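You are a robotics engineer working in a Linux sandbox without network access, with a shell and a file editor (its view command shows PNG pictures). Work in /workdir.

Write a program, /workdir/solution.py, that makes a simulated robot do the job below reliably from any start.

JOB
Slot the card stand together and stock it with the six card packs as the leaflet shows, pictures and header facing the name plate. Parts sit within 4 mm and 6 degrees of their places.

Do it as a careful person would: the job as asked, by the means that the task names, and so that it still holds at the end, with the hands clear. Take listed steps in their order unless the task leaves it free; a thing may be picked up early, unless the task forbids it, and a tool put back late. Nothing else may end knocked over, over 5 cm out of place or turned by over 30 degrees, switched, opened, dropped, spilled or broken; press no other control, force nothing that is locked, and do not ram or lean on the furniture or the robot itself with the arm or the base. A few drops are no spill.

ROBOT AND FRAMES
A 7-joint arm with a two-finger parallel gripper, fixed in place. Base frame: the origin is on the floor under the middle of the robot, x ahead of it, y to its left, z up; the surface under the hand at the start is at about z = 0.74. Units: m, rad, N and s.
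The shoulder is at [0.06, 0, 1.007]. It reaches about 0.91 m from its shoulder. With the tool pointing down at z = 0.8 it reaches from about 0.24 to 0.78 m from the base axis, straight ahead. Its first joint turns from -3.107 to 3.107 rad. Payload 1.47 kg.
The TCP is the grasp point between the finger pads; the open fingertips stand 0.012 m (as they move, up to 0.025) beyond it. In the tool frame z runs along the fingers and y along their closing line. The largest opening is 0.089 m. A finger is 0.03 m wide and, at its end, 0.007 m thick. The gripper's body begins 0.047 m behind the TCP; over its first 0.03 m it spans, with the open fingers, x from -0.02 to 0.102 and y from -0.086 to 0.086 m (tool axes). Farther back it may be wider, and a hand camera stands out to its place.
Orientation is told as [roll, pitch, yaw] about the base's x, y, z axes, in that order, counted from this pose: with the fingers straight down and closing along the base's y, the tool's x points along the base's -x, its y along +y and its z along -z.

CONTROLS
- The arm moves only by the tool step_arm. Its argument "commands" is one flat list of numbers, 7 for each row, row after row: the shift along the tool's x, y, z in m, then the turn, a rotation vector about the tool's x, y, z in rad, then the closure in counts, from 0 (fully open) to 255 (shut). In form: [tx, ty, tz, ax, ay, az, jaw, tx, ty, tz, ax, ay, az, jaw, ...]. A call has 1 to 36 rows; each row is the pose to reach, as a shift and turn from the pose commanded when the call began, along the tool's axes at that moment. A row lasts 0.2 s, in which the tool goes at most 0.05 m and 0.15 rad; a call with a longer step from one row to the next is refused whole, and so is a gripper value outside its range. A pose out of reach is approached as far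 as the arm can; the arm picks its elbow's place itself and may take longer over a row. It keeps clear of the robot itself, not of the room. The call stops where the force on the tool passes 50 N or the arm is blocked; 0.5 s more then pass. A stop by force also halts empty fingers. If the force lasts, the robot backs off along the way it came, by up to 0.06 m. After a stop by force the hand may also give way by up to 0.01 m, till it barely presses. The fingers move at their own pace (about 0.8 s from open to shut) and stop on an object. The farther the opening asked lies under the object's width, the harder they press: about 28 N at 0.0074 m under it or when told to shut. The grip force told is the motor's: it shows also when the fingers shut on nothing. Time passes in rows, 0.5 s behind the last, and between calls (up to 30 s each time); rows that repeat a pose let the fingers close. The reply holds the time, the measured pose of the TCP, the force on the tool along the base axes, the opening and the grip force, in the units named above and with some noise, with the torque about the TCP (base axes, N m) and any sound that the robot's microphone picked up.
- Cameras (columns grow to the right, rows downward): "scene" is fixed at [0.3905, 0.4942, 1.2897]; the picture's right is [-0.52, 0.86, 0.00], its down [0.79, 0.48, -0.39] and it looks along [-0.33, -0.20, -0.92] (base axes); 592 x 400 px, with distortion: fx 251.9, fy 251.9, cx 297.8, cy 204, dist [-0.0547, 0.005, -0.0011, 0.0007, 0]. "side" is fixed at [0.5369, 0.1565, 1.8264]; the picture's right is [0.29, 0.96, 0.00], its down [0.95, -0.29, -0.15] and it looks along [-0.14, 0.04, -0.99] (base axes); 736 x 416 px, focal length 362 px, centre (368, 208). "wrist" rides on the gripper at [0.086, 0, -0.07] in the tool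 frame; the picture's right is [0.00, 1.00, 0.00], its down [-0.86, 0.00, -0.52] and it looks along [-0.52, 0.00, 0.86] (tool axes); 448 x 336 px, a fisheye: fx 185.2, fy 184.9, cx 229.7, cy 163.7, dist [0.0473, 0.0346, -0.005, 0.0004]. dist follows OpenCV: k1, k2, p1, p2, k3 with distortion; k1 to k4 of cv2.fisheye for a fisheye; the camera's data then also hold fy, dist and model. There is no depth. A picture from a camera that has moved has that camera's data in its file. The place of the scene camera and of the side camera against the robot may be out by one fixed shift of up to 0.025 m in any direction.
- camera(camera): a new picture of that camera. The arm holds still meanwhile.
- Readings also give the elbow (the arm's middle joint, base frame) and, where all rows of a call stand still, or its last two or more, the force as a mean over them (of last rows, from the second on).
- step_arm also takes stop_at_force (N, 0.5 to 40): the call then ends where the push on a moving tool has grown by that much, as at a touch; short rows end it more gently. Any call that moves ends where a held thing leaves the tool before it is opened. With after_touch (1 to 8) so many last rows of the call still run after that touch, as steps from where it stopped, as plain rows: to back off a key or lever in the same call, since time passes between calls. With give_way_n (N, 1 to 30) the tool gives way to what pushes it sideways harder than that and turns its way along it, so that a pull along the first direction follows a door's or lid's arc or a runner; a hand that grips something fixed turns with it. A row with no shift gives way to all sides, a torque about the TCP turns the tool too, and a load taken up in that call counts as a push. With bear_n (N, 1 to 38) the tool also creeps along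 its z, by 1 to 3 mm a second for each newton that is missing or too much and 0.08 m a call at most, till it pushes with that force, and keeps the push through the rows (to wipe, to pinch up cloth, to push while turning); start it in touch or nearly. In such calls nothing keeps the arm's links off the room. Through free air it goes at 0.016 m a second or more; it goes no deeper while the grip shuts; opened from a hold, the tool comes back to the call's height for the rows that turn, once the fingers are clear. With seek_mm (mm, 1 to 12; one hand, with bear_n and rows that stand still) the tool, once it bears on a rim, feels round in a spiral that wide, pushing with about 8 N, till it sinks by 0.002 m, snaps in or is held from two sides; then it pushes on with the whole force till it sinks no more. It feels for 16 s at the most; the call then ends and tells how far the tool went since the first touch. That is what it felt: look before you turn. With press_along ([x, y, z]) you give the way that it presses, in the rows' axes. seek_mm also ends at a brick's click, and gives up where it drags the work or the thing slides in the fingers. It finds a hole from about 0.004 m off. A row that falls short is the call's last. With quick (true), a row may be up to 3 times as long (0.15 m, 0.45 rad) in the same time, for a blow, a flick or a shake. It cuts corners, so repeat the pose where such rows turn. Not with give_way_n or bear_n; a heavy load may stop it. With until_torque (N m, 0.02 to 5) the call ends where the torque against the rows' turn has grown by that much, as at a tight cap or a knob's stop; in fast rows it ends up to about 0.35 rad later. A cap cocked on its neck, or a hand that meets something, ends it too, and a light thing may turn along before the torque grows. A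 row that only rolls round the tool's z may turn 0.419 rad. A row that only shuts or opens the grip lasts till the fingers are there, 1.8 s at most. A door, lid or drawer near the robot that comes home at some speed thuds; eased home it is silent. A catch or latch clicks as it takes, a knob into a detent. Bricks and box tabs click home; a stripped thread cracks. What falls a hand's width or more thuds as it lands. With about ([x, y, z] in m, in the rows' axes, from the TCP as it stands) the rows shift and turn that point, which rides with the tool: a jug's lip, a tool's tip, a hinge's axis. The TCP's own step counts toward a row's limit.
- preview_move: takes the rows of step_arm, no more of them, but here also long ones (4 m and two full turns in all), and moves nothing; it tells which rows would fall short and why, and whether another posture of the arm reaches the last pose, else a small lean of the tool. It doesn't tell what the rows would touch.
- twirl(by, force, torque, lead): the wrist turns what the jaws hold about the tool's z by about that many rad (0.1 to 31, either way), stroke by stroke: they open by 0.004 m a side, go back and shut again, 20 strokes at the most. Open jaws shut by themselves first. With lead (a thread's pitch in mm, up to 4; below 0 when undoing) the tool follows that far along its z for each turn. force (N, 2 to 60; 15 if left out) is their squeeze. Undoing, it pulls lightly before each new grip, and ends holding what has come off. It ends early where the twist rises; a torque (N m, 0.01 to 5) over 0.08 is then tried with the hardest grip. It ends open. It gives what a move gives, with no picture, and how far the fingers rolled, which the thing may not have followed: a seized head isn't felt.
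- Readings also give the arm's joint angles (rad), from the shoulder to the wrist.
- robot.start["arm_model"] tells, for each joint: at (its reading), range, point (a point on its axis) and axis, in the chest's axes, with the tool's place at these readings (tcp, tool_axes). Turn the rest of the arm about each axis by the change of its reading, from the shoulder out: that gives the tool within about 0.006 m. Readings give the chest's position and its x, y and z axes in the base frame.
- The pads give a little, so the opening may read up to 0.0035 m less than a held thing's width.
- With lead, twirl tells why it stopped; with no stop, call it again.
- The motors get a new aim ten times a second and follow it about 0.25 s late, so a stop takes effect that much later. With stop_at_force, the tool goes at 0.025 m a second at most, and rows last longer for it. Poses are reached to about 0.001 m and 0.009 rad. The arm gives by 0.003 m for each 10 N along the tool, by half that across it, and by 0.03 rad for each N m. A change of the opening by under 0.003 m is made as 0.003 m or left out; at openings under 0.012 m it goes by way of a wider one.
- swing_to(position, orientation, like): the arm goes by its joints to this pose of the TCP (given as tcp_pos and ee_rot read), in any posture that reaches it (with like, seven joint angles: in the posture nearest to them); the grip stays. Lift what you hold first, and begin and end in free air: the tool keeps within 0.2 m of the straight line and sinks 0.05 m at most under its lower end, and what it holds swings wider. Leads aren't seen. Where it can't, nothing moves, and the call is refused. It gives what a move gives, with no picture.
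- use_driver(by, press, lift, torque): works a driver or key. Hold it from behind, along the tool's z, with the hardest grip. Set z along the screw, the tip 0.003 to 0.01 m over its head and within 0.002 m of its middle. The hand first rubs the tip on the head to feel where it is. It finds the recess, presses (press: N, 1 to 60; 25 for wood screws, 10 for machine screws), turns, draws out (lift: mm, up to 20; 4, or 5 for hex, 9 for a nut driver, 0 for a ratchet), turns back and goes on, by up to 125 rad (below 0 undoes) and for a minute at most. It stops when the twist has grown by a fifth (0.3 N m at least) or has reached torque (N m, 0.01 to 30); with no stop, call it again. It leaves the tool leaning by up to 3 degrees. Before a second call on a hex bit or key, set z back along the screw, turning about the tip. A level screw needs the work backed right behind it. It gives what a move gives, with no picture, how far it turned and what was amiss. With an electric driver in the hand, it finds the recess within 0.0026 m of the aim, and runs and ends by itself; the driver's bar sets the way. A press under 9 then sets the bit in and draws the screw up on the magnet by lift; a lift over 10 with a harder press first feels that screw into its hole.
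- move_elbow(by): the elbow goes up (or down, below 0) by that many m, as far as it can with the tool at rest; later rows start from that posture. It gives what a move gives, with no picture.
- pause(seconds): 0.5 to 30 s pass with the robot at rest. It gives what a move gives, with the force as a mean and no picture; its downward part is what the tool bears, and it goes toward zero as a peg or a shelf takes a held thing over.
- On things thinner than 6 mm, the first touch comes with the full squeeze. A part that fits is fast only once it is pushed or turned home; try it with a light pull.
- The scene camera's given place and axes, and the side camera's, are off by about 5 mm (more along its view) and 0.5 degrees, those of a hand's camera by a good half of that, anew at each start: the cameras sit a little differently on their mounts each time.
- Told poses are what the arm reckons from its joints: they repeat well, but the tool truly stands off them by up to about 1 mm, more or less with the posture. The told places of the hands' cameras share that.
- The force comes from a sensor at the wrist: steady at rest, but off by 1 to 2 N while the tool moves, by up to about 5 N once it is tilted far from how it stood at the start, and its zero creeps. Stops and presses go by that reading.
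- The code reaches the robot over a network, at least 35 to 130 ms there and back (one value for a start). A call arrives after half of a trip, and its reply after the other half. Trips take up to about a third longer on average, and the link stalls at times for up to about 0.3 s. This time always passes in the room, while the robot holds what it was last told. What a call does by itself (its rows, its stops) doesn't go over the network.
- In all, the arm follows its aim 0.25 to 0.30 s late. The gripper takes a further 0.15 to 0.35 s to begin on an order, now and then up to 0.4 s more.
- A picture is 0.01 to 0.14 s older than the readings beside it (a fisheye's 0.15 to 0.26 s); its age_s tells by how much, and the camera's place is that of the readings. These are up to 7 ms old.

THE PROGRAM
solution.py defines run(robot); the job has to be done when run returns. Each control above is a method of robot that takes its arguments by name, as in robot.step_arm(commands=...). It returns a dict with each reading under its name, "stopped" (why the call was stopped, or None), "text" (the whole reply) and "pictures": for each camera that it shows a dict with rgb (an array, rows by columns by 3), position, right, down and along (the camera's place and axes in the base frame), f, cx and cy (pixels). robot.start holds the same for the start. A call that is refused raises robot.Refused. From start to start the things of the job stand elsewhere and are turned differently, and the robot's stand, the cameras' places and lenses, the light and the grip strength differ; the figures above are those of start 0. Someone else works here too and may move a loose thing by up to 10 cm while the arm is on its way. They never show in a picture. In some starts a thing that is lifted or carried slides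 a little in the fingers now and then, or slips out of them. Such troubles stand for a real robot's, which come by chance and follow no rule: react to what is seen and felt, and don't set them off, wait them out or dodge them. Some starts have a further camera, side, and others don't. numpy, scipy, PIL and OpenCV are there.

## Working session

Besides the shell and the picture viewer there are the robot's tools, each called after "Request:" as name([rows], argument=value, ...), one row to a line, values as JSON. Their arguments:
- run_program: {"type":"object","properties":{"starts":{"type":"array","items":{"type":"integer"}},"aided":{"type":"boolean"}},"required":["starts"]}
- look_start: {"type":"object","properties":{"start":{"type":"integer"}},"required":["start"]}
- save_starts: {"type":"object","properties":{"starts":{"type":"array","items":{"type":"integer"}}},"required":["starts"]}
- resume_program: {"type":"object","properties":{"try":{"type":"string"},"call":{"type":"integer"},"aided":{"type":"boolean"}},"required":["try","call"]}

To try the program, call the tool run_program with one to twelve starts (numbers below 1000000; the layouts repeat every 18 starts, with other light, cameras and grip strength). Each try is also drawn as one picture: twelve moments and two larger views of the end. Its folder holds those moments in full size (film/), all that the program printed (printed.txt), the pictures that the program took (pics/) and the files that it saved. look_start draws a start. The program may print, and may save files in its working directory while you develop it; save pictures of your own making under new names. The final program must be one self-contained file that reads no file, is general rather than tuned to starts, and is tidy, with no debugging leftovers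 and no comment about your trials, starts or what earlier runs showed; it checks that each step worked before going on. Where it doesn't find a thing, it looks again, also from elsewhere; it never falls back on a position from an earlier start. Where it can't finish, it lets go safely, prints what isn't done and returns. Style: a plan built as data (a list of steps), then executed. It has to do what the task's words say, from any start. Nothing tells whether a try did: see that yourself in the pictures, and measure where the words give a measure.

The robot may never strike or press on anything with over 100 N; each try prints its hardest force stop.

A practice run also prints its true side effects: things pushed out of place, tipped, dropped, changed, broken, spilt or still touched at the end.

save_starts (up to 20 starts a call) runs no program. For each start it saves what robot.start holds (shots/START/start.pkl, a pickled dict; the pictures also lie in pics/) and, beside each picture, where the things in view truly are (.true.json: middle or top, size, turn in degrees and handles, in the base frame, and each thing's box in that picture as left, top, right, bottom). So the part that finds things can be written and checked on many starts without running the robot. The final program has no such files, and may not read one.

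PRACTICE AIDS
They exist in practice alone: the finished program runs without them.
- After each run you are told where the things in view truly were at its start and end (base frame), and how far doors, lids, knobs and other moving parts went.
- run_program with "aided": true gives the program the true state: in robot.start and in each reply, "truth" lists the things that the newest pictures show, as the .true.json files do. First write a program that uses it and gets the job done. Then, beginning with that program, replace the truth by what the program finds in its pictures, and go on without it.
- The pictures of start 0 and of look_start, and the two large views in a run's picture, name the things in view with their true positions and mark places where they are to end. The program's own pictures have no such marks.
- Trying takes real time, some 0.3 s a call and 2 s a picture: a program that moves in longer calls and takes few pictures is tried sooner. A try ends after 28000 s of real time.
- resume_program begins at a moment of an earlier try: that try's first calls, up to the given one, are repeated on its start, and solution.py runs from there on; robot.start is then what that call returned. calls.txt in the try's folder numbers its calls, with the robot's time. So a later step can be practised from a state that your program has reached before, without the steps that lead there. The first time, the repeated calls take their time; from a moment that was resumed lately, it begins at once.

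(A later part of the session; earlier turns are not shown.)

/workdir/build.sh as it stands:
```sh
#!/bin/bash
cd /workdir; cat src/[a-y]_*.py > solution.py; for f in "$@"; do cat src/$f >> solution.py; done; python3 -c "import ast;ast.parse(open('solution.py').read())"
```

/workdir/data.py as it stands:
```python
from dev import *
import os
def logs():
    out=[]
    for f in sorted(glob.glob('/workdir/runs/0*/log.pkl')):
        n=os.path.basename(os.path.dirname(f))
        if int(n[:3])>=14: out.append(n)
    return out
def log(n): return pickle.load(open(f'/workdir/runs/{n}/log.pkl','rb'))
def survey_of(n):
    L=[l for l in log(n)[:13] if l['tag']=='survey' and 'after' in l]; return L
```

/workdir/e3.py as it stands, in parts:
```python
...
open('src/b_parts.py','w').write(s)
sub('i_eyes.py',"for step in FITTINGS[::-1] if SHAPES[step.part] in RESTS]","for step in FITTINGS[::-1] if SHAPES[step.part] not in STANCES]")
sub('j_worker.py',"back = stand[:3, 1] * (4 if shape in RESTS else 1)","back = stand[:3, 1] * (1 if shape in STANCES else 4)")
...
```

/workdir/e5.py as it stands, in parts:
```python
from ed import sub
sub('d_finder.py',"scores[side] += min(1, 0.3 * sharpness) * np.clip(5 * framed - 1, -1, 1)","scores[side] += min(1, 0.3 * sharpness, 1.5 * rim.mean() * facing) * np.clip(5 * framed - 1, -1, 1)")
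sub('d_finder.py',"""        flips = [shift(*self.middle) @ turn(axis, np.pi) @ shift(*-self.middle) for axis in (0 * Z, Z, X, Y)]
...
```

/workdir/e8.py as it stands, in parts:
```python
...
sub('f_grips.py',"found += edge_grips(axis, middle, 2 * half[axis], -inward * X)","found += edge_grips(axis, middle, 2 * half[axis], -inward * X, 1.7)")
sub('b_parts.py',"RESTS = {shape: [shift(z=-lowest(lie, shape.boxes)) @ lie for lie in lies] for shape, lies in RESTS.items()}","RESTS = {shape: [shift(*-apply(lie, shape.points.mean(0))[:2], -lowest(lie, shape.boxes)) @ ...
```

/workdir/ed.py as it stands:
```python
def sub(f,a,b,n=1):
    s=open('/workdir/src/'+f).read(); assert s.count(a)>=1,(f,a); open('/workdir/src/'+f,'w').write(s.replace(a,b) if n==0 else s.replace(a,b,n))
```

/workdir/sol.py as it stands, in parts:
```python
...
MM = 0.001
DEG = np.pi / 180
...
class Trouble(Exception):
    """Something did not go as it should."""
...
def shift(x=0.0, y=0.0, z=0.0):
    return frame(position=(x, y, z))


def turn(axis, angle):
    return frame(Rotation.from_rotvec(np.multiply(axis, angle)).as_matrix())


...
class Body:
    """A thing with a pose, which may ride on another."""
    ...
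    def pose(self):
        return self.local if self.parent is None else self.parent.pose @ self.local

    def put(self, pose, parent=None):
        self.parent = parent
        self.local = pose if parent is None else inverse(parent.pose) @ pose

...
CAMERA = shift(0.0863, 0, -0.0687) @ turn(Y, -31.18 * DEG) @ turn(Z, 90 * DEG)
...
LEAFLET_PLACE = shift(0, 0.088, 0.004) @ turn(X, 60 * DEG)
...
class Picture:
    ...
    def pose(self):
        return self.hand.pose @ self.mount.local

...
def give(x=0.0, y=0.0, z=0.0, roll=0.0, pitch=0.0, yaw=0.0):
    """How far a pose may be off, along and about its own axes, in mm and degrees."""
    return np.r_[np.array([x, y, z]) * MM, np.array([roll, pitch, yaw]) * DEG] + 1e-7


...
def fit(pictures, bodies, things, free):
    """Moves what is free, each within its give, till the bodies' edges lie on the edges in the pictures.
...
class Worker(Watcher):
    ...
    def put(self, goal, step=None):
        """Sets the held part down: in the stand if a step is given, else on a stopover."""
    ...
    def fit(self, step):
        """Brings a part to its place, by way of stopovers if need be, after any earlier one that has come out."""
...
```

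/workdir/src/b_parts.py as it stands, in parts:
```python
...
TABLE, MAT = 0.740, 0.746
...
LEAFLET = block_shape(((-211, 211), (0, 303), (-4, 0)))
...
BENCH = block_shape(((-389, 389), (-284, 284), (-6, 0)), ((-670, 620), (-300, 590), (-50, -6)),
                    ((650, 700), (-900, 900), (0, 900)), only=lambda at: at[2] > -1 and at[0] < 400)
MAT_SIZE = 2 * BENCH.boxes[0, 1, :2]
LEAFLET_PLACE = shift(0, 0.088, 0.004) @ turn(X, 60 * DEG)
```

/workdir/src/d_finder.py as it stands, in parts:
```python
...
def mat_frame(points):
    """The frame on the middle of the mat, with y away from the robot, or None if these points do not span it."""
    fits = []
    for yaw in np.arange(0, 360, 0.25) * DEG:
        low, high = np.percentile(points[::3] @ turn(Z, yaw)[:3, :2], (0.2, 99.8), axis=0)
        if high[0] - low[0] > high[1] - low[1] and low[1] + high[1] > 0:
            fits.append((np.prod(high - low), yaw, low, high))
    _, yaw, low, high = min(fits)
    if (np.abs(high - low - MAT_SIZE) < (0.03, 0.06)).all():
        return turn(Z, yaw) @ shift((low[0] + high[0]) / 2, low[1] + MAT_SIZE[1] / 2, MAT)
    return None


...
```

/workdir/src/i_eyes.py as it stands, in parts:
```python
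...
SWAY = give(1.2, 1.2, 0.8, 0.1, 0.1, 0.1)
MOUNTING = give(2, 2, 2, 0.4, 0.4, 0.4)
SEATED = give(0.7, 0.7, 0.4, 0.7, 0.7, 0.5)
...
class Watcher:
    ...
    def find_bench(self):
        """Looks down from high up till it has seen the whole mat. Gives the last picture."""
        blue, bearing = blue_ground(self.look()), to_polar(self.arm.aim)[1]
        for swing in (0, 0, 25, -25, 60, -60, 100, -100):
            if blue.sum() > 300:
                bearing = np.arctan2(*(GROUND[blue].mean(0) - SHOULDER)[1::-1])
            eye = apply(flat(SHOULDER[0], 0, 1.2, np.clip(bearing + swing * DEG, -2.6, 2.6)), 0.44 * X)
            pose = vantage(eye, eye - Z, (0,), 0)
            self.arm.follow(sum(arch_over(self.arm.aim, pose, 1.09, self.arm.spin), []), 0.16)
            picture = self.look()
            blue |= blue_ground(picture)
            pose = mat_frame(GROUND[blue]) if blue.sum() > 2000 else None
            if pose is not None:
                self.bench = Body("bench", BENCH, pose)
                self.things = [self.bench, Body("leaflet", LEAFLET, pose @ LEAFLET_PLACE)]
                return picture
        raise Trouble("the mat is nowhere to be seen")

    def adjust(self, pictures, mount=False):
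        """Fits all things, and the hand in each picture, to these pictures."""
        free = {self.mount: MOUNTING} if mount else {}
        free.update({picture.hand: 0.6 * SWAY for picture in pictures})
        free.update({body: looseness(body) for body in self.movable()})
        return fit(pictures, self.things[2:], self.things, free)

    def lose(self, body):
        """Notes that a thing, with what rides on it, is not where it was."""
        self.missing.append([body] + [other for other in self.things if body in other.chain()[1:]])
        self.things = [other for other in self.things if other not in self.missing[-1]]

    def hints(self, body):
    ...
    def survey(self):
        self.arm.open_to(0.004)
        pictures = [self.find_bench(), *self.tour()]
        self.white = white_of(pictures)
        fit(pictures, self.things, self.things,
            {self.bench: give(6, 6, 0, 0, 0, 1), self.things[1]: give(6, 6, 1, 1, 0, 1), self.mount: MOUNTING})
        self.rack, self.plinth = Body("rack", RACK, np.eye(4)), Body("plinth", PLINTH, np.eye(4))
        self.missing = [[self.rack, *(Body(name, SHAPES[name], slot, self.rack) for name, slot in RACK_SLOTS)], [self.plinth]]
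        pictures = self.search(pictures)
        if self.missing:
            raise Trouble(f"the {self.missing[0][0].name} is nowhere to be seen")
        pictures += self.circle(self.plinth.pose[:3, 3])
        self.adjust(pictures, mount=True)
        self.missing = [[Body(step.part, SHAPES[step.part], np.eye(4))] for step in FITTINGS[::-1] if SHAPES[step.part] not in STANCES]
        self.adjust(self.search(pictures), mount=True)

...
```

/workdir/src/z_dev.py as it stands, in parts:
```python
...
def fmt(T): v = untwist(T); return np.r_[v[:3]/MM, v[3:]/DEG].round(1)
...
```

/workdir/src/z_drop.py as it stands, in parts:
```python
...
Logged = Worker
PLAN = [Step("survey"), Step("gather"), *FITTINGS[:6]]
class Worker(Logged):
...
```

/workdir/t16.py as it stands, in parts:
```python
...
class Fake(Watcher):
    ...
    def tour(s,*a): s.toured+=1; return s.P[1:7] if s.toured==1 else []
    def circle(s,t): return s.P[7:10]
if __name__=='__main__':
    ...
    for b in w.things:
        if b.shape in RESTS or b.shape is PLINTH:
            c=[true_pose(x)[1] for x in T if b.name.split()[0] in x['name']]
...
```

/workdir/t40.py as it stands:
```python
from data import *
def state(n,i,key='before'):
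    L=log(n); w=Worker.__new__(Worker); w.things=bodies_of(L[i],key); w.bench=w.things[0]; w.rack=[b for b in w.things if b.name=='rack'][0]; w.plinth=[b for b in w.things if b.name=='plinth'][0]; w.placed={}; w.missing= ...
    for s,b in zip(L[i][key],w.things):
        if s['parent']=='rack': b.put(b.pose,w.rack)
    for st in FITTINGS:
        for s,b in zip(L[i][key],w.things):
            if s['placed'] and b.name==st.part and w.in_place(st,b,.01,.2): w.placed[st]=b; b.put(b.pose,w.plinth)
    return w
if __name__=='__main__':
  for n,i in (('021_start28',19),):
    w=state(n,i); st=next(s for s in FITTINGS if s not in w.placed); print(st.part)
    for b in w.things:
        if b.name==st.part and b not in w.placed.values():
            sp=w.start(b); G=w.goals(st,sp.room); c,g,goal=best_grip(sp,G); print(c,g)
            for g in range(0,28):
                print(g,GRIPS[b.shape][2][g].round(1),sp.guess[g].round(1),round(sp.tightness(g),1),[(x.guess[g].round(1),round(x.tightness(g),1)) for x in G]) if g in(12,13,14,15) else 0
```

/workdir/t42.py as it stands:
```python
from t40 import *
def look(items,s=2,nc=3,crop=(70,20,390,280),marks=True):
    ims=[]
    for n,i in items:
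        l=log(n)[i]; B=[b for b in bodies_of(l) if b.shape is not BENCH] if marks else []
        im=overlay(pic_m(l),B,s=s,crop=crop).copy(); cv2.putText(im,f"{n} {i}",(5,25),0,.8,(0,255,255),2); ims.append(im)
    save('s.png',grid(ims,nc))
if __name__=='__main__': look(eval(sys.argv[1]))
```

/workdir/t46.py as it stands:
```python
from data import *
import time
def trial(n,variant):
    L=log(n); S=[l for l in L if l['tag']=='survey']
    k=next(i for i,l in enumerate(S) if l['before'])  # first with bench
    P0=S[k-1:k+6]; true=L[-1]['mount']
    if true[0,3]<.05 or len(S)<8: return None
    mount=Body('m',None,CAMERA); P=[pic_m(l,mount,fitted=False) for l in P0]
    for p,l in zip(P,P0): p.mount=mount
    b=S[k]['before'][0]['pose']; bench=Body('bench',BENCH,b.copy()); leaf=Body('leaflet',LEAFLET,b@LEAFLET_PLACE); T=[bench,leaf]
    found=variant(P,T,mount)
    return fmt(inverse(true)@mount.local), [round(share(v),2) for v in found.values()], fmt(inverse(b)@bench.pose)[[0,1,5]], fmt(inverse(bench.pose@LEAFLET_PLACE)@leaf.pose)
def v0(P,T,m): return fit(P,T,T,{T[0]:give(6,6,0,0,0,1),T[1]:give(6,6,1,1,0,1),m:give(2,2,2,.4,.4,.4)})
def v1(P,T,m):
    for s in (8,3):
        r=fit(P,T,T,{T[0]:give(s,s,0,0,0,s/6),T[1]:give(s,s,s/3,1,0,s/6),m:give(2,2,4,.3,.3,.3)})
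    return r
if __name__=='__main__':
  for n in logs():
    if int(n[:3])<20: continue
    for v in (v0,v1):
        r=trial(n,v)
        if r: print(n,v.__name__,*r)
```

```bash
cd /workdir && cat > t47.py <<'E'
from t46 import *
LP=LEAFLET_PLACE@shift(-.0007,-.0022,.003)
print(fmt(LP))
def mk(depths,sizes):
  def v(P,T,m):
    b=T[0].pose@shift(.002,-.010); out=[]
    for d in depths:
        T[0].put(b); T[1].put(b@LP); m.local=CAMERA@shift(z=d*MM)
        for s in sizes:
            r=fit(P,T,T,{T[0]:give(s,s,0,0,0,s/6),T[1]:give(s,s,s/3,1,0,s/6),m:give(2,2,3,.3,.3,.3)})
        out.append((sum(x[0].sum() for x in r.values()),len(out),T[0].pose,T[1].pose,m.local,r))
    _,_,T[0].local,T[1].local,m.local,r=max(out); return r
  return v
V={'a':mk((-3,),(6,3)),'b':mk((-8,-3,3),(6,3))}
for n in logs():
    if int(n[:3])<20: continue
    for k,v in V.items():
        t=time.time(); r=trial(n,v)
        if r: print(n,k,r[0],np.array(r[1]),f'{time.time()-t:.1f}')
E
python3 t47.py
```

```text
[-0.7  84.3   3.59 60.    0.    0.  ]
020_start0 a [-0.7   0.55  2.34  0.07  0.09  0.01] [0.93 0.95] 0.5
020_start0 b [-0.7   0.55  2.34  0.07  0.09  0.01] [0.93 0.95] 1.3
020_start14 a [ 0.69  1.6   2.27  0.2  -0.05  0.04] [0.83 0.89] 0.5
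020_start14 b [ 0.69  1.6   2.27  0.2  -0.05  0.04] [0.83 0.89] 1.4
020_start17 a [ 0.52  0.33  2.36  0.07 -0.08 -0.01] [0.91 0.97] 0.7
020_start17 b [ 0.52  0.32  2.36  0.07 -0.08 -0.01] [0.91 0.97] 1.5
020_start4 a [ 0.41  0.75  2.79  0.14 -0.05  0.04] [0.91 0.98] 0.7
020_start4 b [ 0.4   0.75  2.79  0.14 -0.04  0.04] [0.92 0.98] 1.3
020_start8 a [ 0.78  1.32  1.71  0.17 -0.08  0.08] [0.89 0.83] 0.5
020_start8 b [ 0.78  1.32  1.71  0.17 -0.08  0.08] [0.89 0.83] 1.6
020_start9 a [ 0.89  1.82  3.03  0.24 -0.08  0.09] [0.87 0.94] 0.5
020_start9 b [ 0.9   1.82  3.02  0.24 -0.08  0.09] [0.87 0.94] 2.0
021_start19 a [-0.33  0.26  1.78  0.04  0.06 -0.07] [0.88 0.97] 0.5
021_start19 b [-0.33  0.26  1.78  0.04  0.06 -0.07] [0.88 0.97] 1.7
021_start21 a [-2.15  0.02  2.2   0.07  0.2  -0.14] [0.75 0.95] 0.9
021_start21 b [-1.82  0.25  1.79  0.05  0.18 -0.17] [0.85 0.95] 1.6
021_start23 a [0.42 0.36 1.66 0.06 0.   0.05] [0.91 0.95] 0.5
021_start23 b [0.42 0.36 1.66 0.06 0.   0.05] [0.91 0.95] 1.7
021_start24 a [ 0.15  3.35 -8.91  0.3   0.09  0.23] [0.64 0.77] 0.6
021_start24 b [0.07 1.53 2.48 0.18 0.   0.03] [0.88 0.93] 1.6
021_start28 a [ 0.91 -1.65 -2.48  0.21 -0.22 -0.37] [0.62 0.68] 0.7
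021_start28 b [ 0.17  1.56  1.85  0.16 -0.   -0.03] [0.88 0.81] 1.7
021_start29 a [ 0.54  1.15  2.22  0.16 -0.06  0.1 ] [0.92 0.93] 0.8
021_start29 b [ 0.56  1.17  2.24  0.16 -0.07  0.1 ] [0.92 0.95] 1.8
021_start30 a [-0.12  0.49  2.42  0.05 -0.    0.  ] [0.94 0.94] 0.5
021_start30 b [-0.06  0.47  2.41  0.05 -0.01  0.  ] [0.94 0.95] 1.5
021_start31 a [-0.47 -0.76  0.25 -0.12  0.09 -0.02] [0.83 0.81] 0.5
021_start31 b [-0.65  0.02  0.34 -0.06  0.1  -0.01] [0.83 0.8 ] 1.7
021_start32 a [-0.18  1.87  3.37  0.25 -0.01  0.18] [0.85 0.93] 0.5
021_start32 b [-0.06  1.8   3.4   0.24 -0.02  0.18] [0.85 0.93] 1.5
021_start33 a [-0.78  0.49  1.79  0.07  0.03 -0.  ] [0.86 0.96] 0.5
021_start33 b [-0.78  0.49  1.79  0.07  0.03 -0.  ] [0.86 0.96] 1.7
022_start36 a [ 0.01 -0.03  2.11  0.01  0.02  0.08] [0.92 0.95] 0.6
022_start36 b [ 0.   -0.03  2.11  0.01  0.02  0.08] [0.92 0.95] 1.6
022_start37 a [ 0.45  0.05  1.97  0.02  0.03 -0.1 ] [0.87 0.89] 0.6
022_start37 b [ 0.57  0.26  1.94  0.04  0.02 -0.12] [0.87 0.9 ] 1.7
022_start39 a [ 0.89  1.27  1.35  0.13 -0.08  0.01] [0.81 0.89] 0.7
022_start39 b [ 0.88  1.27  1.35  0.13 -0.08  0.01] [0.81 0.89] 2.0
022_start41 a [-0.36  0.28  1.83  0.06  0.07 -0.02] [0.92 0.95] 0.7
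022_start41 b [-0.49  0.17  1.84  0.05  0.09 -0.02] [0.92 0.95] 2.4
022_start42 a [-0.52  0.89  2.34  0.1   0.04 -0.02] [0.9  0.96] 0.8
022_start42 b [-0.52  0.9   2.35  0.1   0.04 -0.02] [0.9  0.96] 2.0
022_start47 a [ 0.48  1.86  1.68  0.21 -0.04  0.06] [0.92 0.93] 1.2
022_start47 b [ 0.44  1.78  1.67  0.2  -0.03  0.06] [0.92 0.93] 2.5
```

```bash
cd /workdir && cp -r src src_bak_ctx5 && cat > e.py <<'E'
from ed import sub
sub('b_parts.py','LEAFLET_PLACE = shift(0, 0.088, 0.004) @ turn(X, 60 * DEG)','LEAFLET_PLACE = shift(0, 0.0843, 0.0036) @ turn(X, 60 * DEG)')
sub('d_finder.py','low[1] + MAT_SIZE[1] / 2, MAT)','low[1] + MAT_SIZE[1] / 2 - 0.01, MAT)')
sub('i_eyes.py','MOUNTING = give(2, 2, 2, 0.4, 0.4, 0.4)','MOUNTING = give(2, 2, 3, 0.3, 0.3, 0.3)')
sub('i_eyes.py','''                self.bench = Body("bench", BENCH, pose)
                self.things = [self.bench, Body("leaflet", LEAFLET, pose @ LEAFLET_PLACE)]
                return picture
        raise Trouble("the mat is nowhere to be seen")
''','''                self.bench = Body("bench", BENCH, pose)
                self.things = [self.bench, Body("leaflet", LEAFLET, pose @ LEAFLET_PLACE)]
                return picture
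        raise Trouble("the mat is nowhere to be seen")

    def calibrate(self, pictures):
        """Fits the mat, the leaflet and the camera's mount together, from several guesses of how deep the camera sits."""
        bench, leaflet = self.things
        guess, fits = bench.pose, []
        for depth in (-11, -6, -1, 4, 9):
            bench.local, leaflet.local, self.mount.local = guess, guess @ LEAFLET_PLACE, CAMERA @ shift(z=depth * MM)
            for size in (6, 3):
                found = fit(pictures, self.things, self.things, {bench: give(size, size, yaw=size / 6), self.mount: MOUNTING,
                                                                 leaflet: give(size, size, size / 3, 1, 0, size / 6)})
            fits.append((sum(found.values())[0].sum(), depth, bench.local, leaflet.local, self.mount.local))
        bench.local, leaflet.local, self.mount.local = max(fits)[2:]
''')
sub('i_eyes.py','''        fit(pictures, self.things, self.things,
            {self.bench: give(6, 6, 0, 0, 0, 1), self.things[1]: give(6, 6, 1, 1, 0, 1), self.mount: MOUNTING})
''','''        self.calibrate(pictures)
''')
E
python3 e.py
sed -i 's/def circle(s,t): return s.P\[7:10\]/def circle(s,t,*a): return [] if a else s.P[7:10]/' t16.py
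sed -i 's/^    L=\[l for l in log(n)\[:13\].*$/    L=[l for l in log(n)[:35] if l["tag"]=="survey" and "after" in l]; return L/' data.py
timeout 560 python3 t16.py 021_start21 021_start24 021_start28 022_start41 021_start31 021_start32 022_start36 020_start4
```

```text
Traceback (most recent call last):
  File "/workdir/t16.py", line 23, in <module>
    e=min(apart(b.pose,p@f) for p in c for f in (np.eye(4),HALF_TURN)[:1+(b.shape is SHELF)]) if b.shape is not SHELF else min((apart(b.pose,p@f) for p in c for f in (np.eye(4),HALF_TURN)),key=lambda e:e[0]+e[1])
      ~~~^^^^^^^^^^^^^^^^^^^^^^^^^^^^^^^^^^^^^^^^^^^^^^^^^^^^^^^^^^^^^^^^^^^^^^^^^^^^^^^^^^^^
ValueError: min() iterable argument is empty
```

```bash
cd /workdir && sed -i 's/if b.shape in RESTS or b.shape is PLINTH:/if b.shape in (SHELF,PACK,PLINTH):/' t16.py && timeout 560 python3 t16.py 021_start21 021_start24 021_start28 022_start41 021_start31 021_start32 022_start36 020_start4
```

```text
021_start21 rack0.94n3 plin0.99n3 stra0.96n7 stra0.93n7 sunf0.96n4 sunf0.97n7 rose0.97n7 rose0.97n7 shel0.99n10 shel0.98n10 shel0.96n10 missing 0 [] 31s
021_start24 rack0.92n3 plin0.99n3 stra0.97n7 stra0.95n7 sunf0.94n7 sunf0.97n7 rose0.98n6 rose0.94n6 shel0.99n10 shel0.99n10 shel0.98n10 missing 0 [] 35s
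021_start28 rack0.91n3 plin0.97n3 stra0.94n7 stra0.94n7 sunf0.96n7 sunf0.95n7 rose0.96n7 rose0.96n7 shel0.97n10 shel0.98n10 shel0.96n10 missing 0 ['strawberry pack:2/14', 'shelf:2/2'] 31s
022_start41 rack0.92n3 plin0.99n3 stra0.95n7 stra0.96n4 sunf0.97n7 sunf0.97n5 rose0.99n5 rose0.95n7 shel0.97n10 shel0.96n10 shel0.96n10 missing 0 [] 31s
021_start31 rack0.85n3 plin0.99n3 stra0.94n6 stra0.82n7 sunf0.95n7 sunf0.96n7 rose0.92n7 rose0.88n7 shel0.97n10 shel0.96n10 shel0.91n10 missing 0 [] 26s
021_start32 rack0.85n3 plin0.95n3 stra0.95n7 stra0.95n7 sunf0.95n7 sunf0.94n7 rose0.98n5 rose0.96n5 shel0.94n10 shel0.95n10 shel0.96n10 missing 0 ['shelf:4/1', 'shelf:3/0', 'shelf:4/1'] 28s
022_start36 rack0.97n3 plin0.98n3 stra0.94n7 stra0.97n7 sunf0.95n7 sunf0.97n7 rose0.98n7 rose0.96n7 shel0.99n10 shel0.98n10 shel0.95n10 missing 0 [] 28s
020_start4 rack0.94n3 plin0.99n3 stra0.97n7 stra0.98n3 sunf0.97n7 sunf0.95n7 rose0.99n7 rose0.97n6 shel0.96n10 shel0.96n10 shel0.95n10 missing 0 [] 30s
```

```bash
cd /workdir && sed -e 's/\*FITTINGS\[:6\]/*FITTINGS[:2]/' -e 's/< 0.6:/< 2:/' src/z_drop.py > src/z_drop2.py && ./build.sh z_dev.py z_drop2.py
```

```text
(no output)
```

Request:
run_program(starts=[36,41,47,48,49,51], aided=true)

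```text
start 36: the program ran to its end; ended at 235 s after 111 calls; force stops 0; side effects: none; picture: runs/023_start36/film.png
truly, at the start (base frame, m): stand plinth middle [0.458, 0.323, 0.755], turned 149.0 degrees; stepped side middle [0.274, 0.508, 0.824], turned -135.0 degrees; stepped side middle [0.318, 0.552, 0.824], turned -135.0 degrees; low rail middle [0.178, 0.411, 0.771], turned -45.0 degrees; tall rail middle [0.21, 0.443, 0.788], turned -45.0 degrees; tall rail middle [0.241, 0.475, 0.788], turned -45.0 degrees; header panel middle [0.354, 0.589, 0.814], turned -45.0 degrees; divided shelf middle [0.675, 0.202, 0.772], turned -45.0 degrees; strawberry card pack middle [0.537, 0.148, 0.784], turned -42.0 degrees; strawberry card pack middle [0.574, 0.021, 0.784], turned -49.0 degrees; divided shelf middle [0.807, 0.273, 0.772], turned 7.0 degrees; sunflower card pack middle [0.665, 0.114, 0.784], turned -42.0 degrees; sunflower card pack middle [0.653, 0.047, 0.784], turned -71.0 degrees; divided shelf middle [0.539, 0.421, 0.772], turned -45.0 degrees; rose card pack middle [0.583, 0.195, 0.784], turned -42.0 degrees; rose card pack middle [0.581, -0.047, 0.784], turned -58.0 degrees
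truly, at the end (base frame, m): stand plinth middle [0.458, 0.323, 0.755], turned 149.0 degrees; stepped side middle [0.528, 0.282, 0.825], turned 149.0 degrees; stepped side middle [0.389, 0.365, 0.825], turned 149.0 degrees; low rail middle [0.178, 0.411, 0.771], turned -45.0 degrees; tall rail middle [0.21, 0.443, 0.788], turned -45.0 degrees; tall rail middle [0.241, 0.475, 0.788], turned -45.0 degrees; header panel middle [0.354, 0.589, 0.814], turned -45.0 degrees; divided shelf middle [0.675, 0.202, 0.772], turned -45.0 degrees; strawberry card pack middle [0.537, 0.148, 0.784], turned -42.0 degrees; strawberry card pack middle [0.574, 0.021, 0.784], turned -49.0 degrees; divided shelf middle [0.807, 0.273, 0.772], turned 7.0 degrees; sunflower card pack middle [0.665, 0.114, 0.784], turned -42.0 degrees; sunflower card pack middle [0.653, 0.047, 0.784], turned -71.0 degrees; divided shelf middle [0.539, 0.421, 0.772], turned -45.0 degrees; rose card pack middle [0.583, 0.195, 0.784], turned -42.0 degrees; rose card pack middle [0.581, -0.047, 0.784], turned -58.0 degrees
Not in place: low rail, tall rail, tall rail, header, shelf, shelf, shelf, rose pack, rose pack, sunflower pack, sunflower pack, strawberry pack, strawberry pack
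t99 #13 TROUBLE test drop left side z1.053; lose left side; t171 #23 TROUBLE test drop right side z0.948; lose right side | worst 1.1

start 41: the program ran to its end; ended at 478 s after 208 calls; force stops 0; side effects: none; picture: runs/023_start41/film.png
truly, at the start (base frame, m): stand plinth middle [0.395, 0.319, 0.755], turned -155.0 degrees; stepped side middle [0.259, 0.5, 0.824], turned -135.0 degrees; stepped side middle [0.303, 0.543, 0.824], turned -135.0 degrees; low rail middle [0.163, 0.403, 0.771], turned -45.0 degrees; tall rail middle [0.194, 0.435, 0.788], turned -45.0 degrees; tall rail middle [0.226, 0.467, 0.788], turned -45.0 degrees; header panel middle [0.339, 0.58, 0.814], turned -45.0 degrees; divided shelf middle [0.63, 0.2, 0.772], turned 146.0 degrees; strawberry card pack middle [0.52, 0.138, 0.784], turned -42.0 degrees; strawberry card pack middle [0.615, -0.035, 0.784], turned 113.0 degrees; divided shelf middle [0.704, 0.237, 0.772], turned -45.0 degrees; sunflower card pack middle [0.789, 0.26, 0.784], turned -92.0 degrees; sunflower card pack middle [0.474, 0.092, 0.784], turned -49.0 degrees; divided shelf middle [0.523, 0.41, 0.772], turned -45.0 degrees; rose card pack middle [0.566, 0.184, 0.784], turned -42.0 degrees; rose card pack middle [0.73, 0.078, 0.784], turned -153.0 degrees
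truly, at the end (base frame, m): stand plinth middle [0.395, 0.319, 0.755], turned -155.0 degrees; stepped side middle [0.469, 0.353, 0.825], turned -155.0 degrees; stepped side middle [0.394, 0.339, 0.77], turned -53.0 degrees; low rail middle [0.163, 0.403, 0.771], turned -45.0 degrees; tall rail middle [0.194, 0.435, 0.788], turned -45.0 degrees; tall rail middle [0.225, 0.465, 0.788], turned -45.0 degrees; header panel middle [0.339, 0.58, 0.814], turned -45.0 degrees; divided shelf middle [0.63, 0.2, 0.772], turned 146.0 degrees; strawberry card pack middle [0.52, 0.138, 0.784], turned -42.0 degrees; strawberry card pack middle [0.615, -0.035, 0.784], turned 113.0 degrees; divided shelf middle [0.704, 0.237, 0.772], turned -45.0 degrees; sunflower card pack middle [0.789, 0.26, 0.784], turned -92.0 degrees; sunflower card pack middle [0.474, 0.092, 0.784], turned -49.0 degrees; divided shelf middle [0.523, 0.41, 0.772], turned -45.0 degrees; rose card pack middle [0.566, 0.184, 0.784], turned -42.0 degrees; rose card pack middle [0.73, 0.078, 0.784], turned -153.0 degrees
Traceback (most recent call last):
  File "solution.py", line 1946, in run
    try: _run(robot)
         ~~~~^^^^^^^
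  File "solution.py", line 1864, in run
    trouble = worker.attempt(step)
  File "solution.py", line 1972, in attempt
    return super().attempt(step)
           ~~~~~~~~~~~~~~~^^^^^^
  File "solution.py", line 1848, in attempt
    self.take_stock(self.plinth.pose[:3, 3] if self.focus is None else self.focus)
    ~~~~~~~~~~~~~~~^^^^^^^^^^^^^^^^^^^^^^^^^^^^^^^^^^^^^^^^^^^^^^^^^^^^^^^^^^^^^^^
  File "solution.py", line 1975, in take_stock
    if self.fails > 4: raise RuntimeError('gave up')
                       ^^^^^^^^^^^^^^^^^^^^^^^^^^^^^
RuntimeError: gave up

t94 #13 TROUBLE test drop left side z1.052; lose left side; move left side aside w29 lean 18>35; t131 #18 TROUBLE the part slipped out of the fingers left side z0.886; lose left side; move left side aside w65 lean 22>35; t188 #25 TROUBLE the part slipped out of the fingers left side z0.858; lose left side; t288 #38 TROUBLE test drop right side z0.978; lose right side; move right side aside w76 lean 35>55; t328 #43 TROUBLE there is no free way right side z0.813; lose right side; move right side aside w76 lean 35>55; t373 #48 TROUBLE there is no free way right side z0.813; lose right side; move right side aside w76 lean 35>55; t420 #53 TROUBLE there is no free way right side z0.812; lose right side; move right side aside w76 lean 35>55; t467 #58 TROUBLE there is no free way right side z0.813; lose right side | worst 0.4

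start 47: the program ran to its end; ended at 226 s after 102 calls; force stops 0; side effects: none; picture: runs/023_start47/film.png
truly, at the start (base frame, m): stand plinth middle [0.493, 0.207, 0.755], turned -138.0 degrees; stepped side middle [0.371, 0.399, 0.824], turned -134.0 degrees; stepped side middle [0.414, 0.443, 0.824], turned -134.0 degrees; low rail middle [0.276, 0.301, 0.771], turned -44.0 degrees; tall rail middle [0.307, 0.333, 0.788], turned -44.0 degrees; tall rail middle [0.339, 0.365, 0.788], turned -44.0 degrees; header panel middle [0.45, 0.48, 0.814], turned -44.0 degrees; divided shelf middle [0.797, 0.093, 0.772], turned 125.0 degrees; strawberry card pack middle [0.636, 0.04, 0.784], turned -41.0 degrees; strawberry card pack middle [0.634, -0.113, 0.784], turned -38.0 degrees; divided shelf middle [0.801, 0.178, 0.772], turned 140.0 degrees; sunflower card pack middle [0.771, 0.023, 0.784], turned -41.0 degrees; sunflower card pack middle [0.591, -0.006, 0.784], turned -48.0 degrees; divided shelf middle [0.663, 0.293, 0.772], turned 132.0 degrees; rose card pack middle [0.699, 0.075, 0.784], turned -112.0 degrees; rose card pack middle [0.813, -0.064, 0.784], turned -65.0 degrees
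truly, at the end (base frame, m): stand plinth middle [0.493, 0.207, 0.755], turned -138.0 degrees; stepped side middle [0.553, 0.261, 0.825], turned -138.0 degrees; stepped side middle [0.432, 0.153, 0.825], turned -138.0 degrees; low rail middle [0.276, 0.301, 0.771], turned -44.0 degrees; tall rail middle [0.307, 0.333, 0.788], turned -44.0 degrees; tall rail middle [0.339, 0.365, 0.788], turned -44.0 degrees; header panel middle [0.45, 0.48, 0.814], turned -44.0 degrees; divided shelf middle [0.797, 0.093, 0.772], turned 125.0 degrees; strawberry card pack middle [0.636, 0.04, 0.784], turned -41.0 degrees; strawberry card pack middle [0.634, -0.113, 0.784], turned -38.0 degrees; divided shelf middle [0.801, 0.178, 0.772], turned 140.0 degrees; sunflower card pack middle [0.771, 0.023, 0.784], turned -41.0 degrees; sunflower card pack middle [0.591, -0.006, 0.784], turned -48.0 degrees; divided shelf middle [0.663, 0.293, 0.772], turned 132.0 degrees; rose card pack middle [0.699, 0.075, 0.784], turned -112.0 degrees; rose card pack middle [0.813, -0.064, 0.784], turned -65.0 degrees
Not in place: low rail, tall rail, tall rail, header, shelf, shelf, shelf, rose pack, rose pack, sunflower pack, sunflower pack, strawberry pack, strawberry pack
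t101 #13 TROUBLE test drop left side z1.052; lose left side; t173 #22 TROUBLE test drop right side z0.977; lose right side | worst 1.2

start 48: the program ran to its end; ended at 256 s after 109 calls; force stops 0; side effects: none; picture: runs/023_start48/film.png
truly, at the start (base frame, m): stand plinth middle [0.371, 0.22, 0.755], turned 84.0 degrees; stepped side middle [0.231, 0.446, 0.824], turned -135.0 degrees; stepped side middle [0.275, 0.489, 0.824], turned -135.0 degrees; low rail middle [0.134, 0.349, 0.771], turned -45.0 degrees; tall rail middle [0.166, 0.381, 0.788], turned -45.0 degrees; tall rail middle [0.198, 0.413, 0.788], turned -45.0 degrees; header panel middle [0.312, 0.526, 0.814], turned -45.0 degrees; divided shelf middle [0.628, 0.136, 0.772], turned -45.0 degrees; strawberry card pack middle [0.49, 0.083, 0.784], turned -42.0 degrees; strawberry card pack middle [0.534, -0.075, 0.784], turned -149.0 degrees; divided shelf middle [0.717, 0.053, 0.772], turned 47.0 degrees; sunflower card pack middle [0.769, 0.197, 0.784], turned -129.0 degrees; sunflower card pack middle [0.606, 0.06, 0.784], turned -64.0 degrees; divided shelf middle [0.495, 0.355, 0.772], turned -45.0 degrees; rose card pack middle [0.636, 0.215, 0.784], turned 142.0 degrees; rose card pack middle [0.699, 0.137, 0.784], turned -28.0 degrees
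truly, at the end (base frame, m): stand plinth middle [0.371, 0.22, 0.755], turned 84.0 degrees; stepped side middle [0.365, 0.153, 0.77], turned 48.0 degrees; stepped side middle [0.275, 0.489, 0.824], turned -135.0 degrees; low rail middle [0.134, 0.349, 0.771], turned -45.0 degrees; tall rail middle [0.166, 0.381, 0.788], turned -45.0 degrees; tall rail middle [0.198, 0.413, 0.788], turned -45.0 degrees; header panel middle [0.312, 0.526, 0.814], turned -45.0 degrees; divided shelf middle [0.628, 0.136, 0.772], turned -45.0 degrees; strawberry card pack middle [0.49, 0.083, 0.784], turned -42.0 degrees; strawberry card pack middle [0.534, -0.075, 0.784], turned -149.0 degrees; divided shelf middle [0.717, 0.053, 0.772], turned 47.0 degrees; sunflower card pack middle [0.769, 0.197, 0.784], turned -129.0 degrees; sunflower card pack middle [0.606, 0.06, 0.784], turned -64.0 degrees; divided shelf middle [0.495, 0.355, 0.772], turned -45.0 degrees; rose card pack middle [0.636, 0.215, 0.784], turned 142.0 degrees; rose card pack middle [0.699, 0.137, 0.784], turned -28.0 degrees
Traceback (most recent call last):
  File "solution.py", line 1946, in run
    try: _run(robot)
         ~~~~^^^^^^^
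  File "solution.py", line 1864, in run
    trouble = worker.attempt(step)
  File "solution.py", line 1972, in attempt
    return super().attempt(step)
           ~~~~~~~~~~~~~~~^^^^^^
  File "solution.py", line 1848, in attempt
    self.take_stock(self.plinth.pose[:3, 3] if self.focus is None else self.focus)
    ~~~~~~~~~~~~~~~^^^^^^^^^^^^^^^^^^^^^^^^^^^^^^^^^^^^^^^^^^^^^^^^^^^^^^^^^^^^^^^
  File "solution.py", line 1975, in take_stock
    if self.fails > 4: raise RuntimeError('gave up')
                       ^^^^^^^^^^^^^^^^^^^^^^^^^^^^^
RuntimeError: gave up

t103 #13 TROUBLE test drop left side z0.950; lose left side; t136 #17 TROUBLE the fingers missed the left side left side z0.797; lose left side; move left side aside w65 lean 55>35; t172 #21 TROUBLE the fingers missed the left side left side z0.797; lose left side; lose plinth; move left side aside w65 lean 55>35; t211 #26 TROUBLE the part slipped out of the fingers left side z0.805; lose left side; move left side aside w65 lean 53>35; t252 #31 TROUBLE the part slipped out of the fingers left side z0.808; lose left side | worst 0

start 49: the program ran to its end; ended at 221 s after 102 calls; force stops 0; side effects: none; picture: runs/023_start49/film.png
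truly, at the start (base frame, m): stand plinth middle [0.464, 0.346, 0.755], turned 153.0 degrees; stepped side middle [0.301, 0.538, 0.824], turned -132.0 degrees; stepped side middle [0.342, 0.584, 0.824], turned -132.0 degrees; low rail middle [0.209, 0.437, 0.771], turned -42.0 degrees; tall rail middle [0.239, 0.47, 0.788], turned -42.0 degrees; tall rail middle [0.269, 0.504, 0.788], turned -42.0 degrees; header panel middle [0.377, 0.622, 0.814], turned -42.0 degrees; divided shelf middle [0.714, 0.25, 0.772], turned -42.0 degrees; strawberry card pack middle [0.625, 0.194, 0.784], turned -128.0 degrees; strawberry card pack middle [0.554, 0.066, 0.784], turned -50.0 degrees; divided shelf middle [0.758, 0.298, 0.772], turned -42.0 degrees; sunflower card pack middle [0.856, 0.28, 0.784], turned -32.0 degrees; sunflower card pack middle [0.535, 0.142, 0.784], turned -46.0 degrees; divided shelf middle [0.595, 0.446, 0.772], turned 118.0 degrees; rose card pack middle [0.718, 0.168, 0.784], turned -76.0 degrees; rose card pack middle [0.678, 0.014, 0.784], turned -143.0 degrees
truly, at the end (base frame, m): stand plinth middle [0.464, 0.346, 0.755], turned 153.0 degrees; stepped side middle [0.536, 0.309, 0.825], turned 153.0 degrees; stepped side middle [0.391, 0.382, 0.825], turned 153.0 degrees; low rail middle [0.209, 0.437, 0.771], turned -42.0 degrees; tall rail middle [0.239, 0.47, 0.788], turned -42.0 degrees; tall rail middle [0.269, 0.504, 0.788], turned -42.0 degrees; header panel middle [0.377, 0.622, 0.814], turned -42.0 degrees; divided shelf middle [0.714, 0.25, 0.772], turned -42.0 degrees; strawberry card pack middle [0.625, 0.194, 0.784], turned -128.0 degrees; strawberry card pack middle [0.554, 0.066, 0.784], turned -50.0 degrees; divided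 shelf middle [0.758, 0.298, 0.772], turned -42.0 degrees; sunflower card pack middle [0.856, 0.28, 0.784], turned -32.0 degrees; sunflower card pack middle [0.535, 0.142, 0.784], turned -46.0 degrees; divided shelf middle [0.595, 0.446, 0.772], turned 118.0 degrees; rose card pack middle [0.718, 0.168, 0.784], turned -76.0 degrees; rose card pack middle [0.678, 0.014, 0.784], turned -143.0 degrees
Not in place: low rail, tall rail, tall rail, header, shelf, shelf, shelf, rose pack, rose pack, sunflower pack, sunflower pack, strawberry pack, strawberry pack
t99 #13 TROUBLE test drop left side z1.053; lose left side; move left side aside w22 lean 7>0; t197 #26 TROUBLE test drop right side z0.933; lose right side | worst 0.7

start 51: the program ran to its end; ended at 264 s after 122 calls; force stops 0; side effects: none; picture: runs/023_start51/film.png
truly, at the start (base frame, m): stand plinth middle [0.442, 0.134, 0.755], turned 45.0 degrees; stepped side middle [0.299, 0.389, 0.824], turned -135.0 degrees; stepped side middle [0.342, 0.433, 0.824], turned -135.0 degrees; low rail middle [0.203, 0.292, 0.771], turned -45.0 degrees; tall rail middle [0.235, 0.324, 0.788], turned -45.0 degrees; tall rail middle [0.266, 0.356, 0.788], turned -45.0 degrees; header panel middle [0.379, 0.47, 0.814], turned -45.0 degrees; divided shelf middle [0.7, 0.084, 0.772], turned -45.0 degrees; strawberry card pack middle [0.563, 0.029, 0.784], turned -42.0 degrees; strawberry card pack middle [0.561, -0.082, 0.784], turned -157.0 degrees; divided shelf middle [0.834, 0.154, 0.772], turned 4.0 degrees; sunflower card pack middle [0.661, -0.077, 0.784], turned 155.0 degrees; sunflower card pack middle [0.517, -0.017, 0.784], turned -49.0 degrees; divided shelf middle [0.564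, 0.302, 0.772], turned -45.0 degrees; rose card pack middle [0.621, 0.05, 0.784], turned -82.0 degrees; rose card pack middle [0.626, -0.15, 0.784], turned 103.0 degrees
truly, at the end (base frame, m): stand plinth middle [0.442, 0.134, 0.755], turned 45.0 degrees; stepped side middle [0.386, 0.076, 0.825], turned 45.0 degrees; stepped side middle [0.5, 0.191, 0.825], turned 45.0 degrees; low rail middle [0.203, 0.292, 0.771], turned -45.0 degrees; tall rail middle [0.235, 0.324, 0.788], turned -45.0 degrees; tall rail middle [0.263, 0.359, 0.788], turned -45.0 degrees; header panel middle [0.379, 0.47, 0.814], turned -45.0 degrees; divided shelf middle [0.7, 0.084, 0.772], turned -45.0 degrees; strawberry card pack middle [0.563, 0.029, 0.784], turned -42.0 degrees; strawberry card pack middle [0.561, -0.082, 0.784], turned -157.0 degrees; divided shelf middle [0.834, 0.154, 0.772], turned 4.0 degrees; sunflower card pack middle [0.661, -0.077, 0.784], turned 155.0 degrees; sunflower card pack middle [0.517, -0.017, 0.784], turned -49.0 degrees; divided shelf middle [0.564, 0.302, 0.772], turned -45.0 degrees; rose card pack middle [0.621, 0.05, 0.784], turned -82.0 degrees; rose card pack middle [0.626, -0.15, 0.784], turned 103.0 degrees
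Not in place: low rail, tall rail, tall rail, header, shelf, shelf, shelf, rose pack, rose pack, sunflower pack, sunflower pack, strawberry pack, strawberry pack
t104 #13 TROUBLE test drop left side z1.052; lose left side; t179 #22 TROUBLE test drop right side z1.023; lose right side; move right side aside w5 lean 0>0 | worst 0.4
```

```bash
cd /workdir && for s in 36 47 49; do grep -E "^(\*\*|move)" runs/023_start$s/detail.txt | cut -c1-100; echo; done; grep -n -A14 "test drop right" runs/023_start41/detail.txt | cut -c1-220 | head -40; echo; sed -n '/test drop left/,$p' runs/023_start48/detail.txt | cut -c1-200 | grep -v "^adjust"
```

```text
move left side final w5 lean 0>0
** t99 #13 TROUBLE test drop left side z1.053
** lose left side
move left side final w5 lean 0>0
move right side final w5 lean 0>0
** t171 #23 TROUBLE test drop right side z0.948
** lose right side
move right side final w5 lean 0>0

move left side final w5 lean 0>0
** t101 #13 TROUBLE test drop left side z1.052
** lose left side
move left side final w5 lean 4>10
move right side final w5 lean 0>0
** t173 #22 TROUBLE test drop right side z0.977
** lose right side
move right side final w5 lean 0>0

move left side final w5 lean 0>0
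** t99 #13 TROUBLE test drop left side z1.053
** lose left side
** move left side aside w22 lean 7>0
move left side final w22 lean 55>35
move right side final w5 lean 0>0
** t197 #26 TROUBLE test drop right side z0.933
** lose right side

72:** t288 #38 TROUBLE test drop right side z0.978
73-   at ['attempt', 'fit', 'shift_part', 'shift_part', 'put', 'go']
74-** lose right side
75-  feel False -0.2 -0.3 0.5 -0.3 0.3 -0.1 | 0.5 -0.4 -0.2
76-adjust 3 #41 3.3 -3.2 -7.6 -0.0 0.2 -0.4 rack:0.98 low :0.96 tall:0.77 tall:0.72 head:0.85 plin:0.96 stra:0.94 stra:0.93 sunf:0.00 sunf:0.97 rose:0.87 rose:0.89 shel:0.96 shel:0.60 shel:0.93 left:0.96
77-  find right side True 3 1.14,0.98,[0.56 0.43 0.87 0.98]#14 1.14,0.98,[0.56 0.43 0.87 0.98]#13 0.00,0.00,0#0 n19 3s [ 328.9  308.3  774.3 -112.3  -26.7 -112.5]
78-adjust 3 #41 3.3 -3.2 -7.6 -0.0 0.2 -0.4 rack:0.98 low :0.96 tall:0.77 tall:0.71 head:0.86 plin:0.98 stra:0.95 stra:0.93 sunf:0.00 sunf:0.97 rose:0.87 rose:0.90 shel:0.96 shel:0.60 shel:0.92 left:0.96 righ:0.98
79-** move right side aside w76 lean 35>55
80-41 t321 take right side 0.95/216 d[0.1 0.2 0.4 0.1 -0.3 -0.1] hand[-1.4 0.3 0.9] 
81-  feel False 0.1 0.1 0.4 0.2 0.1 -0.0 | 0.1 -0.3 -0.6
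82-42 t327 take right side 0.92/213 d[-0.3 0.2 0.4 -0.0 0.0 0.0] hand[-1.5 0.2 1.2] 
83-  feel False -0.3 0.1 0.2 0.3 0.2 -0.0 | 0.1 -0.4 -1.0
84-** t328 #43 TROUBLE there is no free way right side z0.813
85-   at ['attempt', 'fit', 'shift_part', 'shift_part', 'put', 'go', 'go', 'route']
86-  feel False -0.3 0.5 -0.3 0.2 0.2 -0.0 | 0.1 -0.8 -1.2

** t103 #13 TROUBLE test drop left side z0.950
   at ['attempt', 'fit', 'shift_part', 'shift_part', 'put', 'go']
** lose left side
  feel False 0.5 -0.4 0.2 0.2 0.0 -0.1 | 0.1 -0.1 -0.1
  find left side True 3 0.77,0.97,[0.36 0.28 0.7  0.97]#4 0.00,0.00,0#0 0.00,0.00,[-0.06 -0.29 -0.04  0.26]#1 n13 1s [369.6 106.4 774.  -88.3  54.   88.9]
move left side final w65 lean 26>64
16 t131 take left side 0.92/151 d[-0.1 -0.3 -0.3 -0.0 0.1 0.1] hand[-1.1 -0.6 0.7] 
  feel False 0.1 0.1 -0.4 0.0 0.3 -0.2 | 0.3 0.3 0.1
** t136 #17 TROUBLE the fingers missed the left side left side z0.797
   at ['attempt', 'fit', 'shift_part', 'shift_part', 'take']
** lose left side
  feel False -0.3 0.4 -0.2 0.0 0.0 0.1 | -0.1 -0.1 0.1
  find left side True 3 0.81,0.98,[0.36 0.28 0.73 0.98]#1 0.00,0.00,0#0 0.00,0.00,[-0.05 -0.2  -0.05  0.31]#2 n7 1s [371.  101.9 774.3 -86.9  55.8  87.1]
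** move left side aside w65 lean 55>35
20 t166 take left side 0.97/179 d[-0.1 0.1 0.5 0.0 0.0 0.1] hand[0.4 0.3 1.1] 
  feel False 0.4 -0.2 0.0 -0.1 -0.1 0.0 | -0.2 0.2 0.4
  >> 171.7 ['stopped in row 2: the held thing left the tool; the commanded pose is now the measured one'] stopped in row 2: the held thing left the tool; the commanded pose is now the measured one
** t172 #21 TROUBLE the fingers missed the left side left side z0.797
   at ['attempt', 'fit', 'shift_part', 'shift_part', 'take']
** lose left side
  feel False -0.2 -0.3 0.2 -0.1 -0.0 0.1 | -0.3 0.3 0.3
** lose plinth
  find left side True 3 0.82,0.97,[0.39 0.3  0.73 0.97]#1 0.00,0.00,0#0 0.00,0.00,[-0.06 -0.21 -0.05  0.3 ]#2 n7 1s [371.4  96.7 774.7 -82.2  60.1  82.3]
  find plinth True 3 0.46,0.96,[0.54 0.66 0.   0.96]#1 0.00,0.00,0#0 n2 0s [370.9 220.2 764.    0.    0.   84.5]
** move left side aside w65 lean 55>35
24 t204 take left side 0.96/176 d[-0.1 -0.3 0.4 -0.0 0.0 0.1] hand[0.5 0.2 1.0] 
  feel False -0.0 -0.2 0.7 -0.0 -0.0 -0.1 | -0.6 0.6 0.4
25 t210 take left side 0.97/174 d[0.1 1.7 -2.1 1.3 0.4 0.4] hand[0.5 0.2 0.9] 
** t211 #26 TROUBLE the part slipped out of the fingers left side z0.805
   at ['attempt', 'fit', 'shift_part', 'shift_part', 'take', 'feel2', 'feel', '<genexpr>', 'send']
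** lose left side
  feel False -0.4 -0.2 0.3 -0.0 -0.0 -0.1 | 0.0 0.5 0.5
  find left side True 3 0.81,0.97,[0.4  0.31 0.7  0.97]#1 0.00,0.00,0#0 0.00,0.00,[-0.05 -0.2  -0.06  0.26]#2 n7 1s [369.1  90.2 772.9 -75.9  60.6  76.8]
** move left side aside w65 lean 53>35
29 t245 take left side 0.95/175 d[0.9 -0.1 0.4 0.0 -0.3 0.1] hand[0.4 -0.2 1.3] 
  feel False -0.6 -0.1 0.0 0.1 -0.1 -0.1 | -0.3 0.7 0.4
30 t250 take left side 0.94/176 d[0.2 0.5 -1.3 0.6 0.3 0.5] hand[0.5 0.1 1.1] 
** t252 #31 TROUBLE the part slipped out of the fingers left side z0.808
   at ['attempt', 'fit', 'shift_part', 'shift_part', 'take', 'feel2', 'feel', '<genexpr>', 'send']
** lose left side
  feel False -0.1 0.1 -0.0 -0.1 -0.0 -0.0 | -0.3 0.6 0.1
```

```bash
cd /workdir && python3 t42.py "[('023_start41',42),('023_start41',41),('023_start41',39),('023_start48',15),('023_start48',16),('023_start48',25)]"
```

```text
(no output)
```

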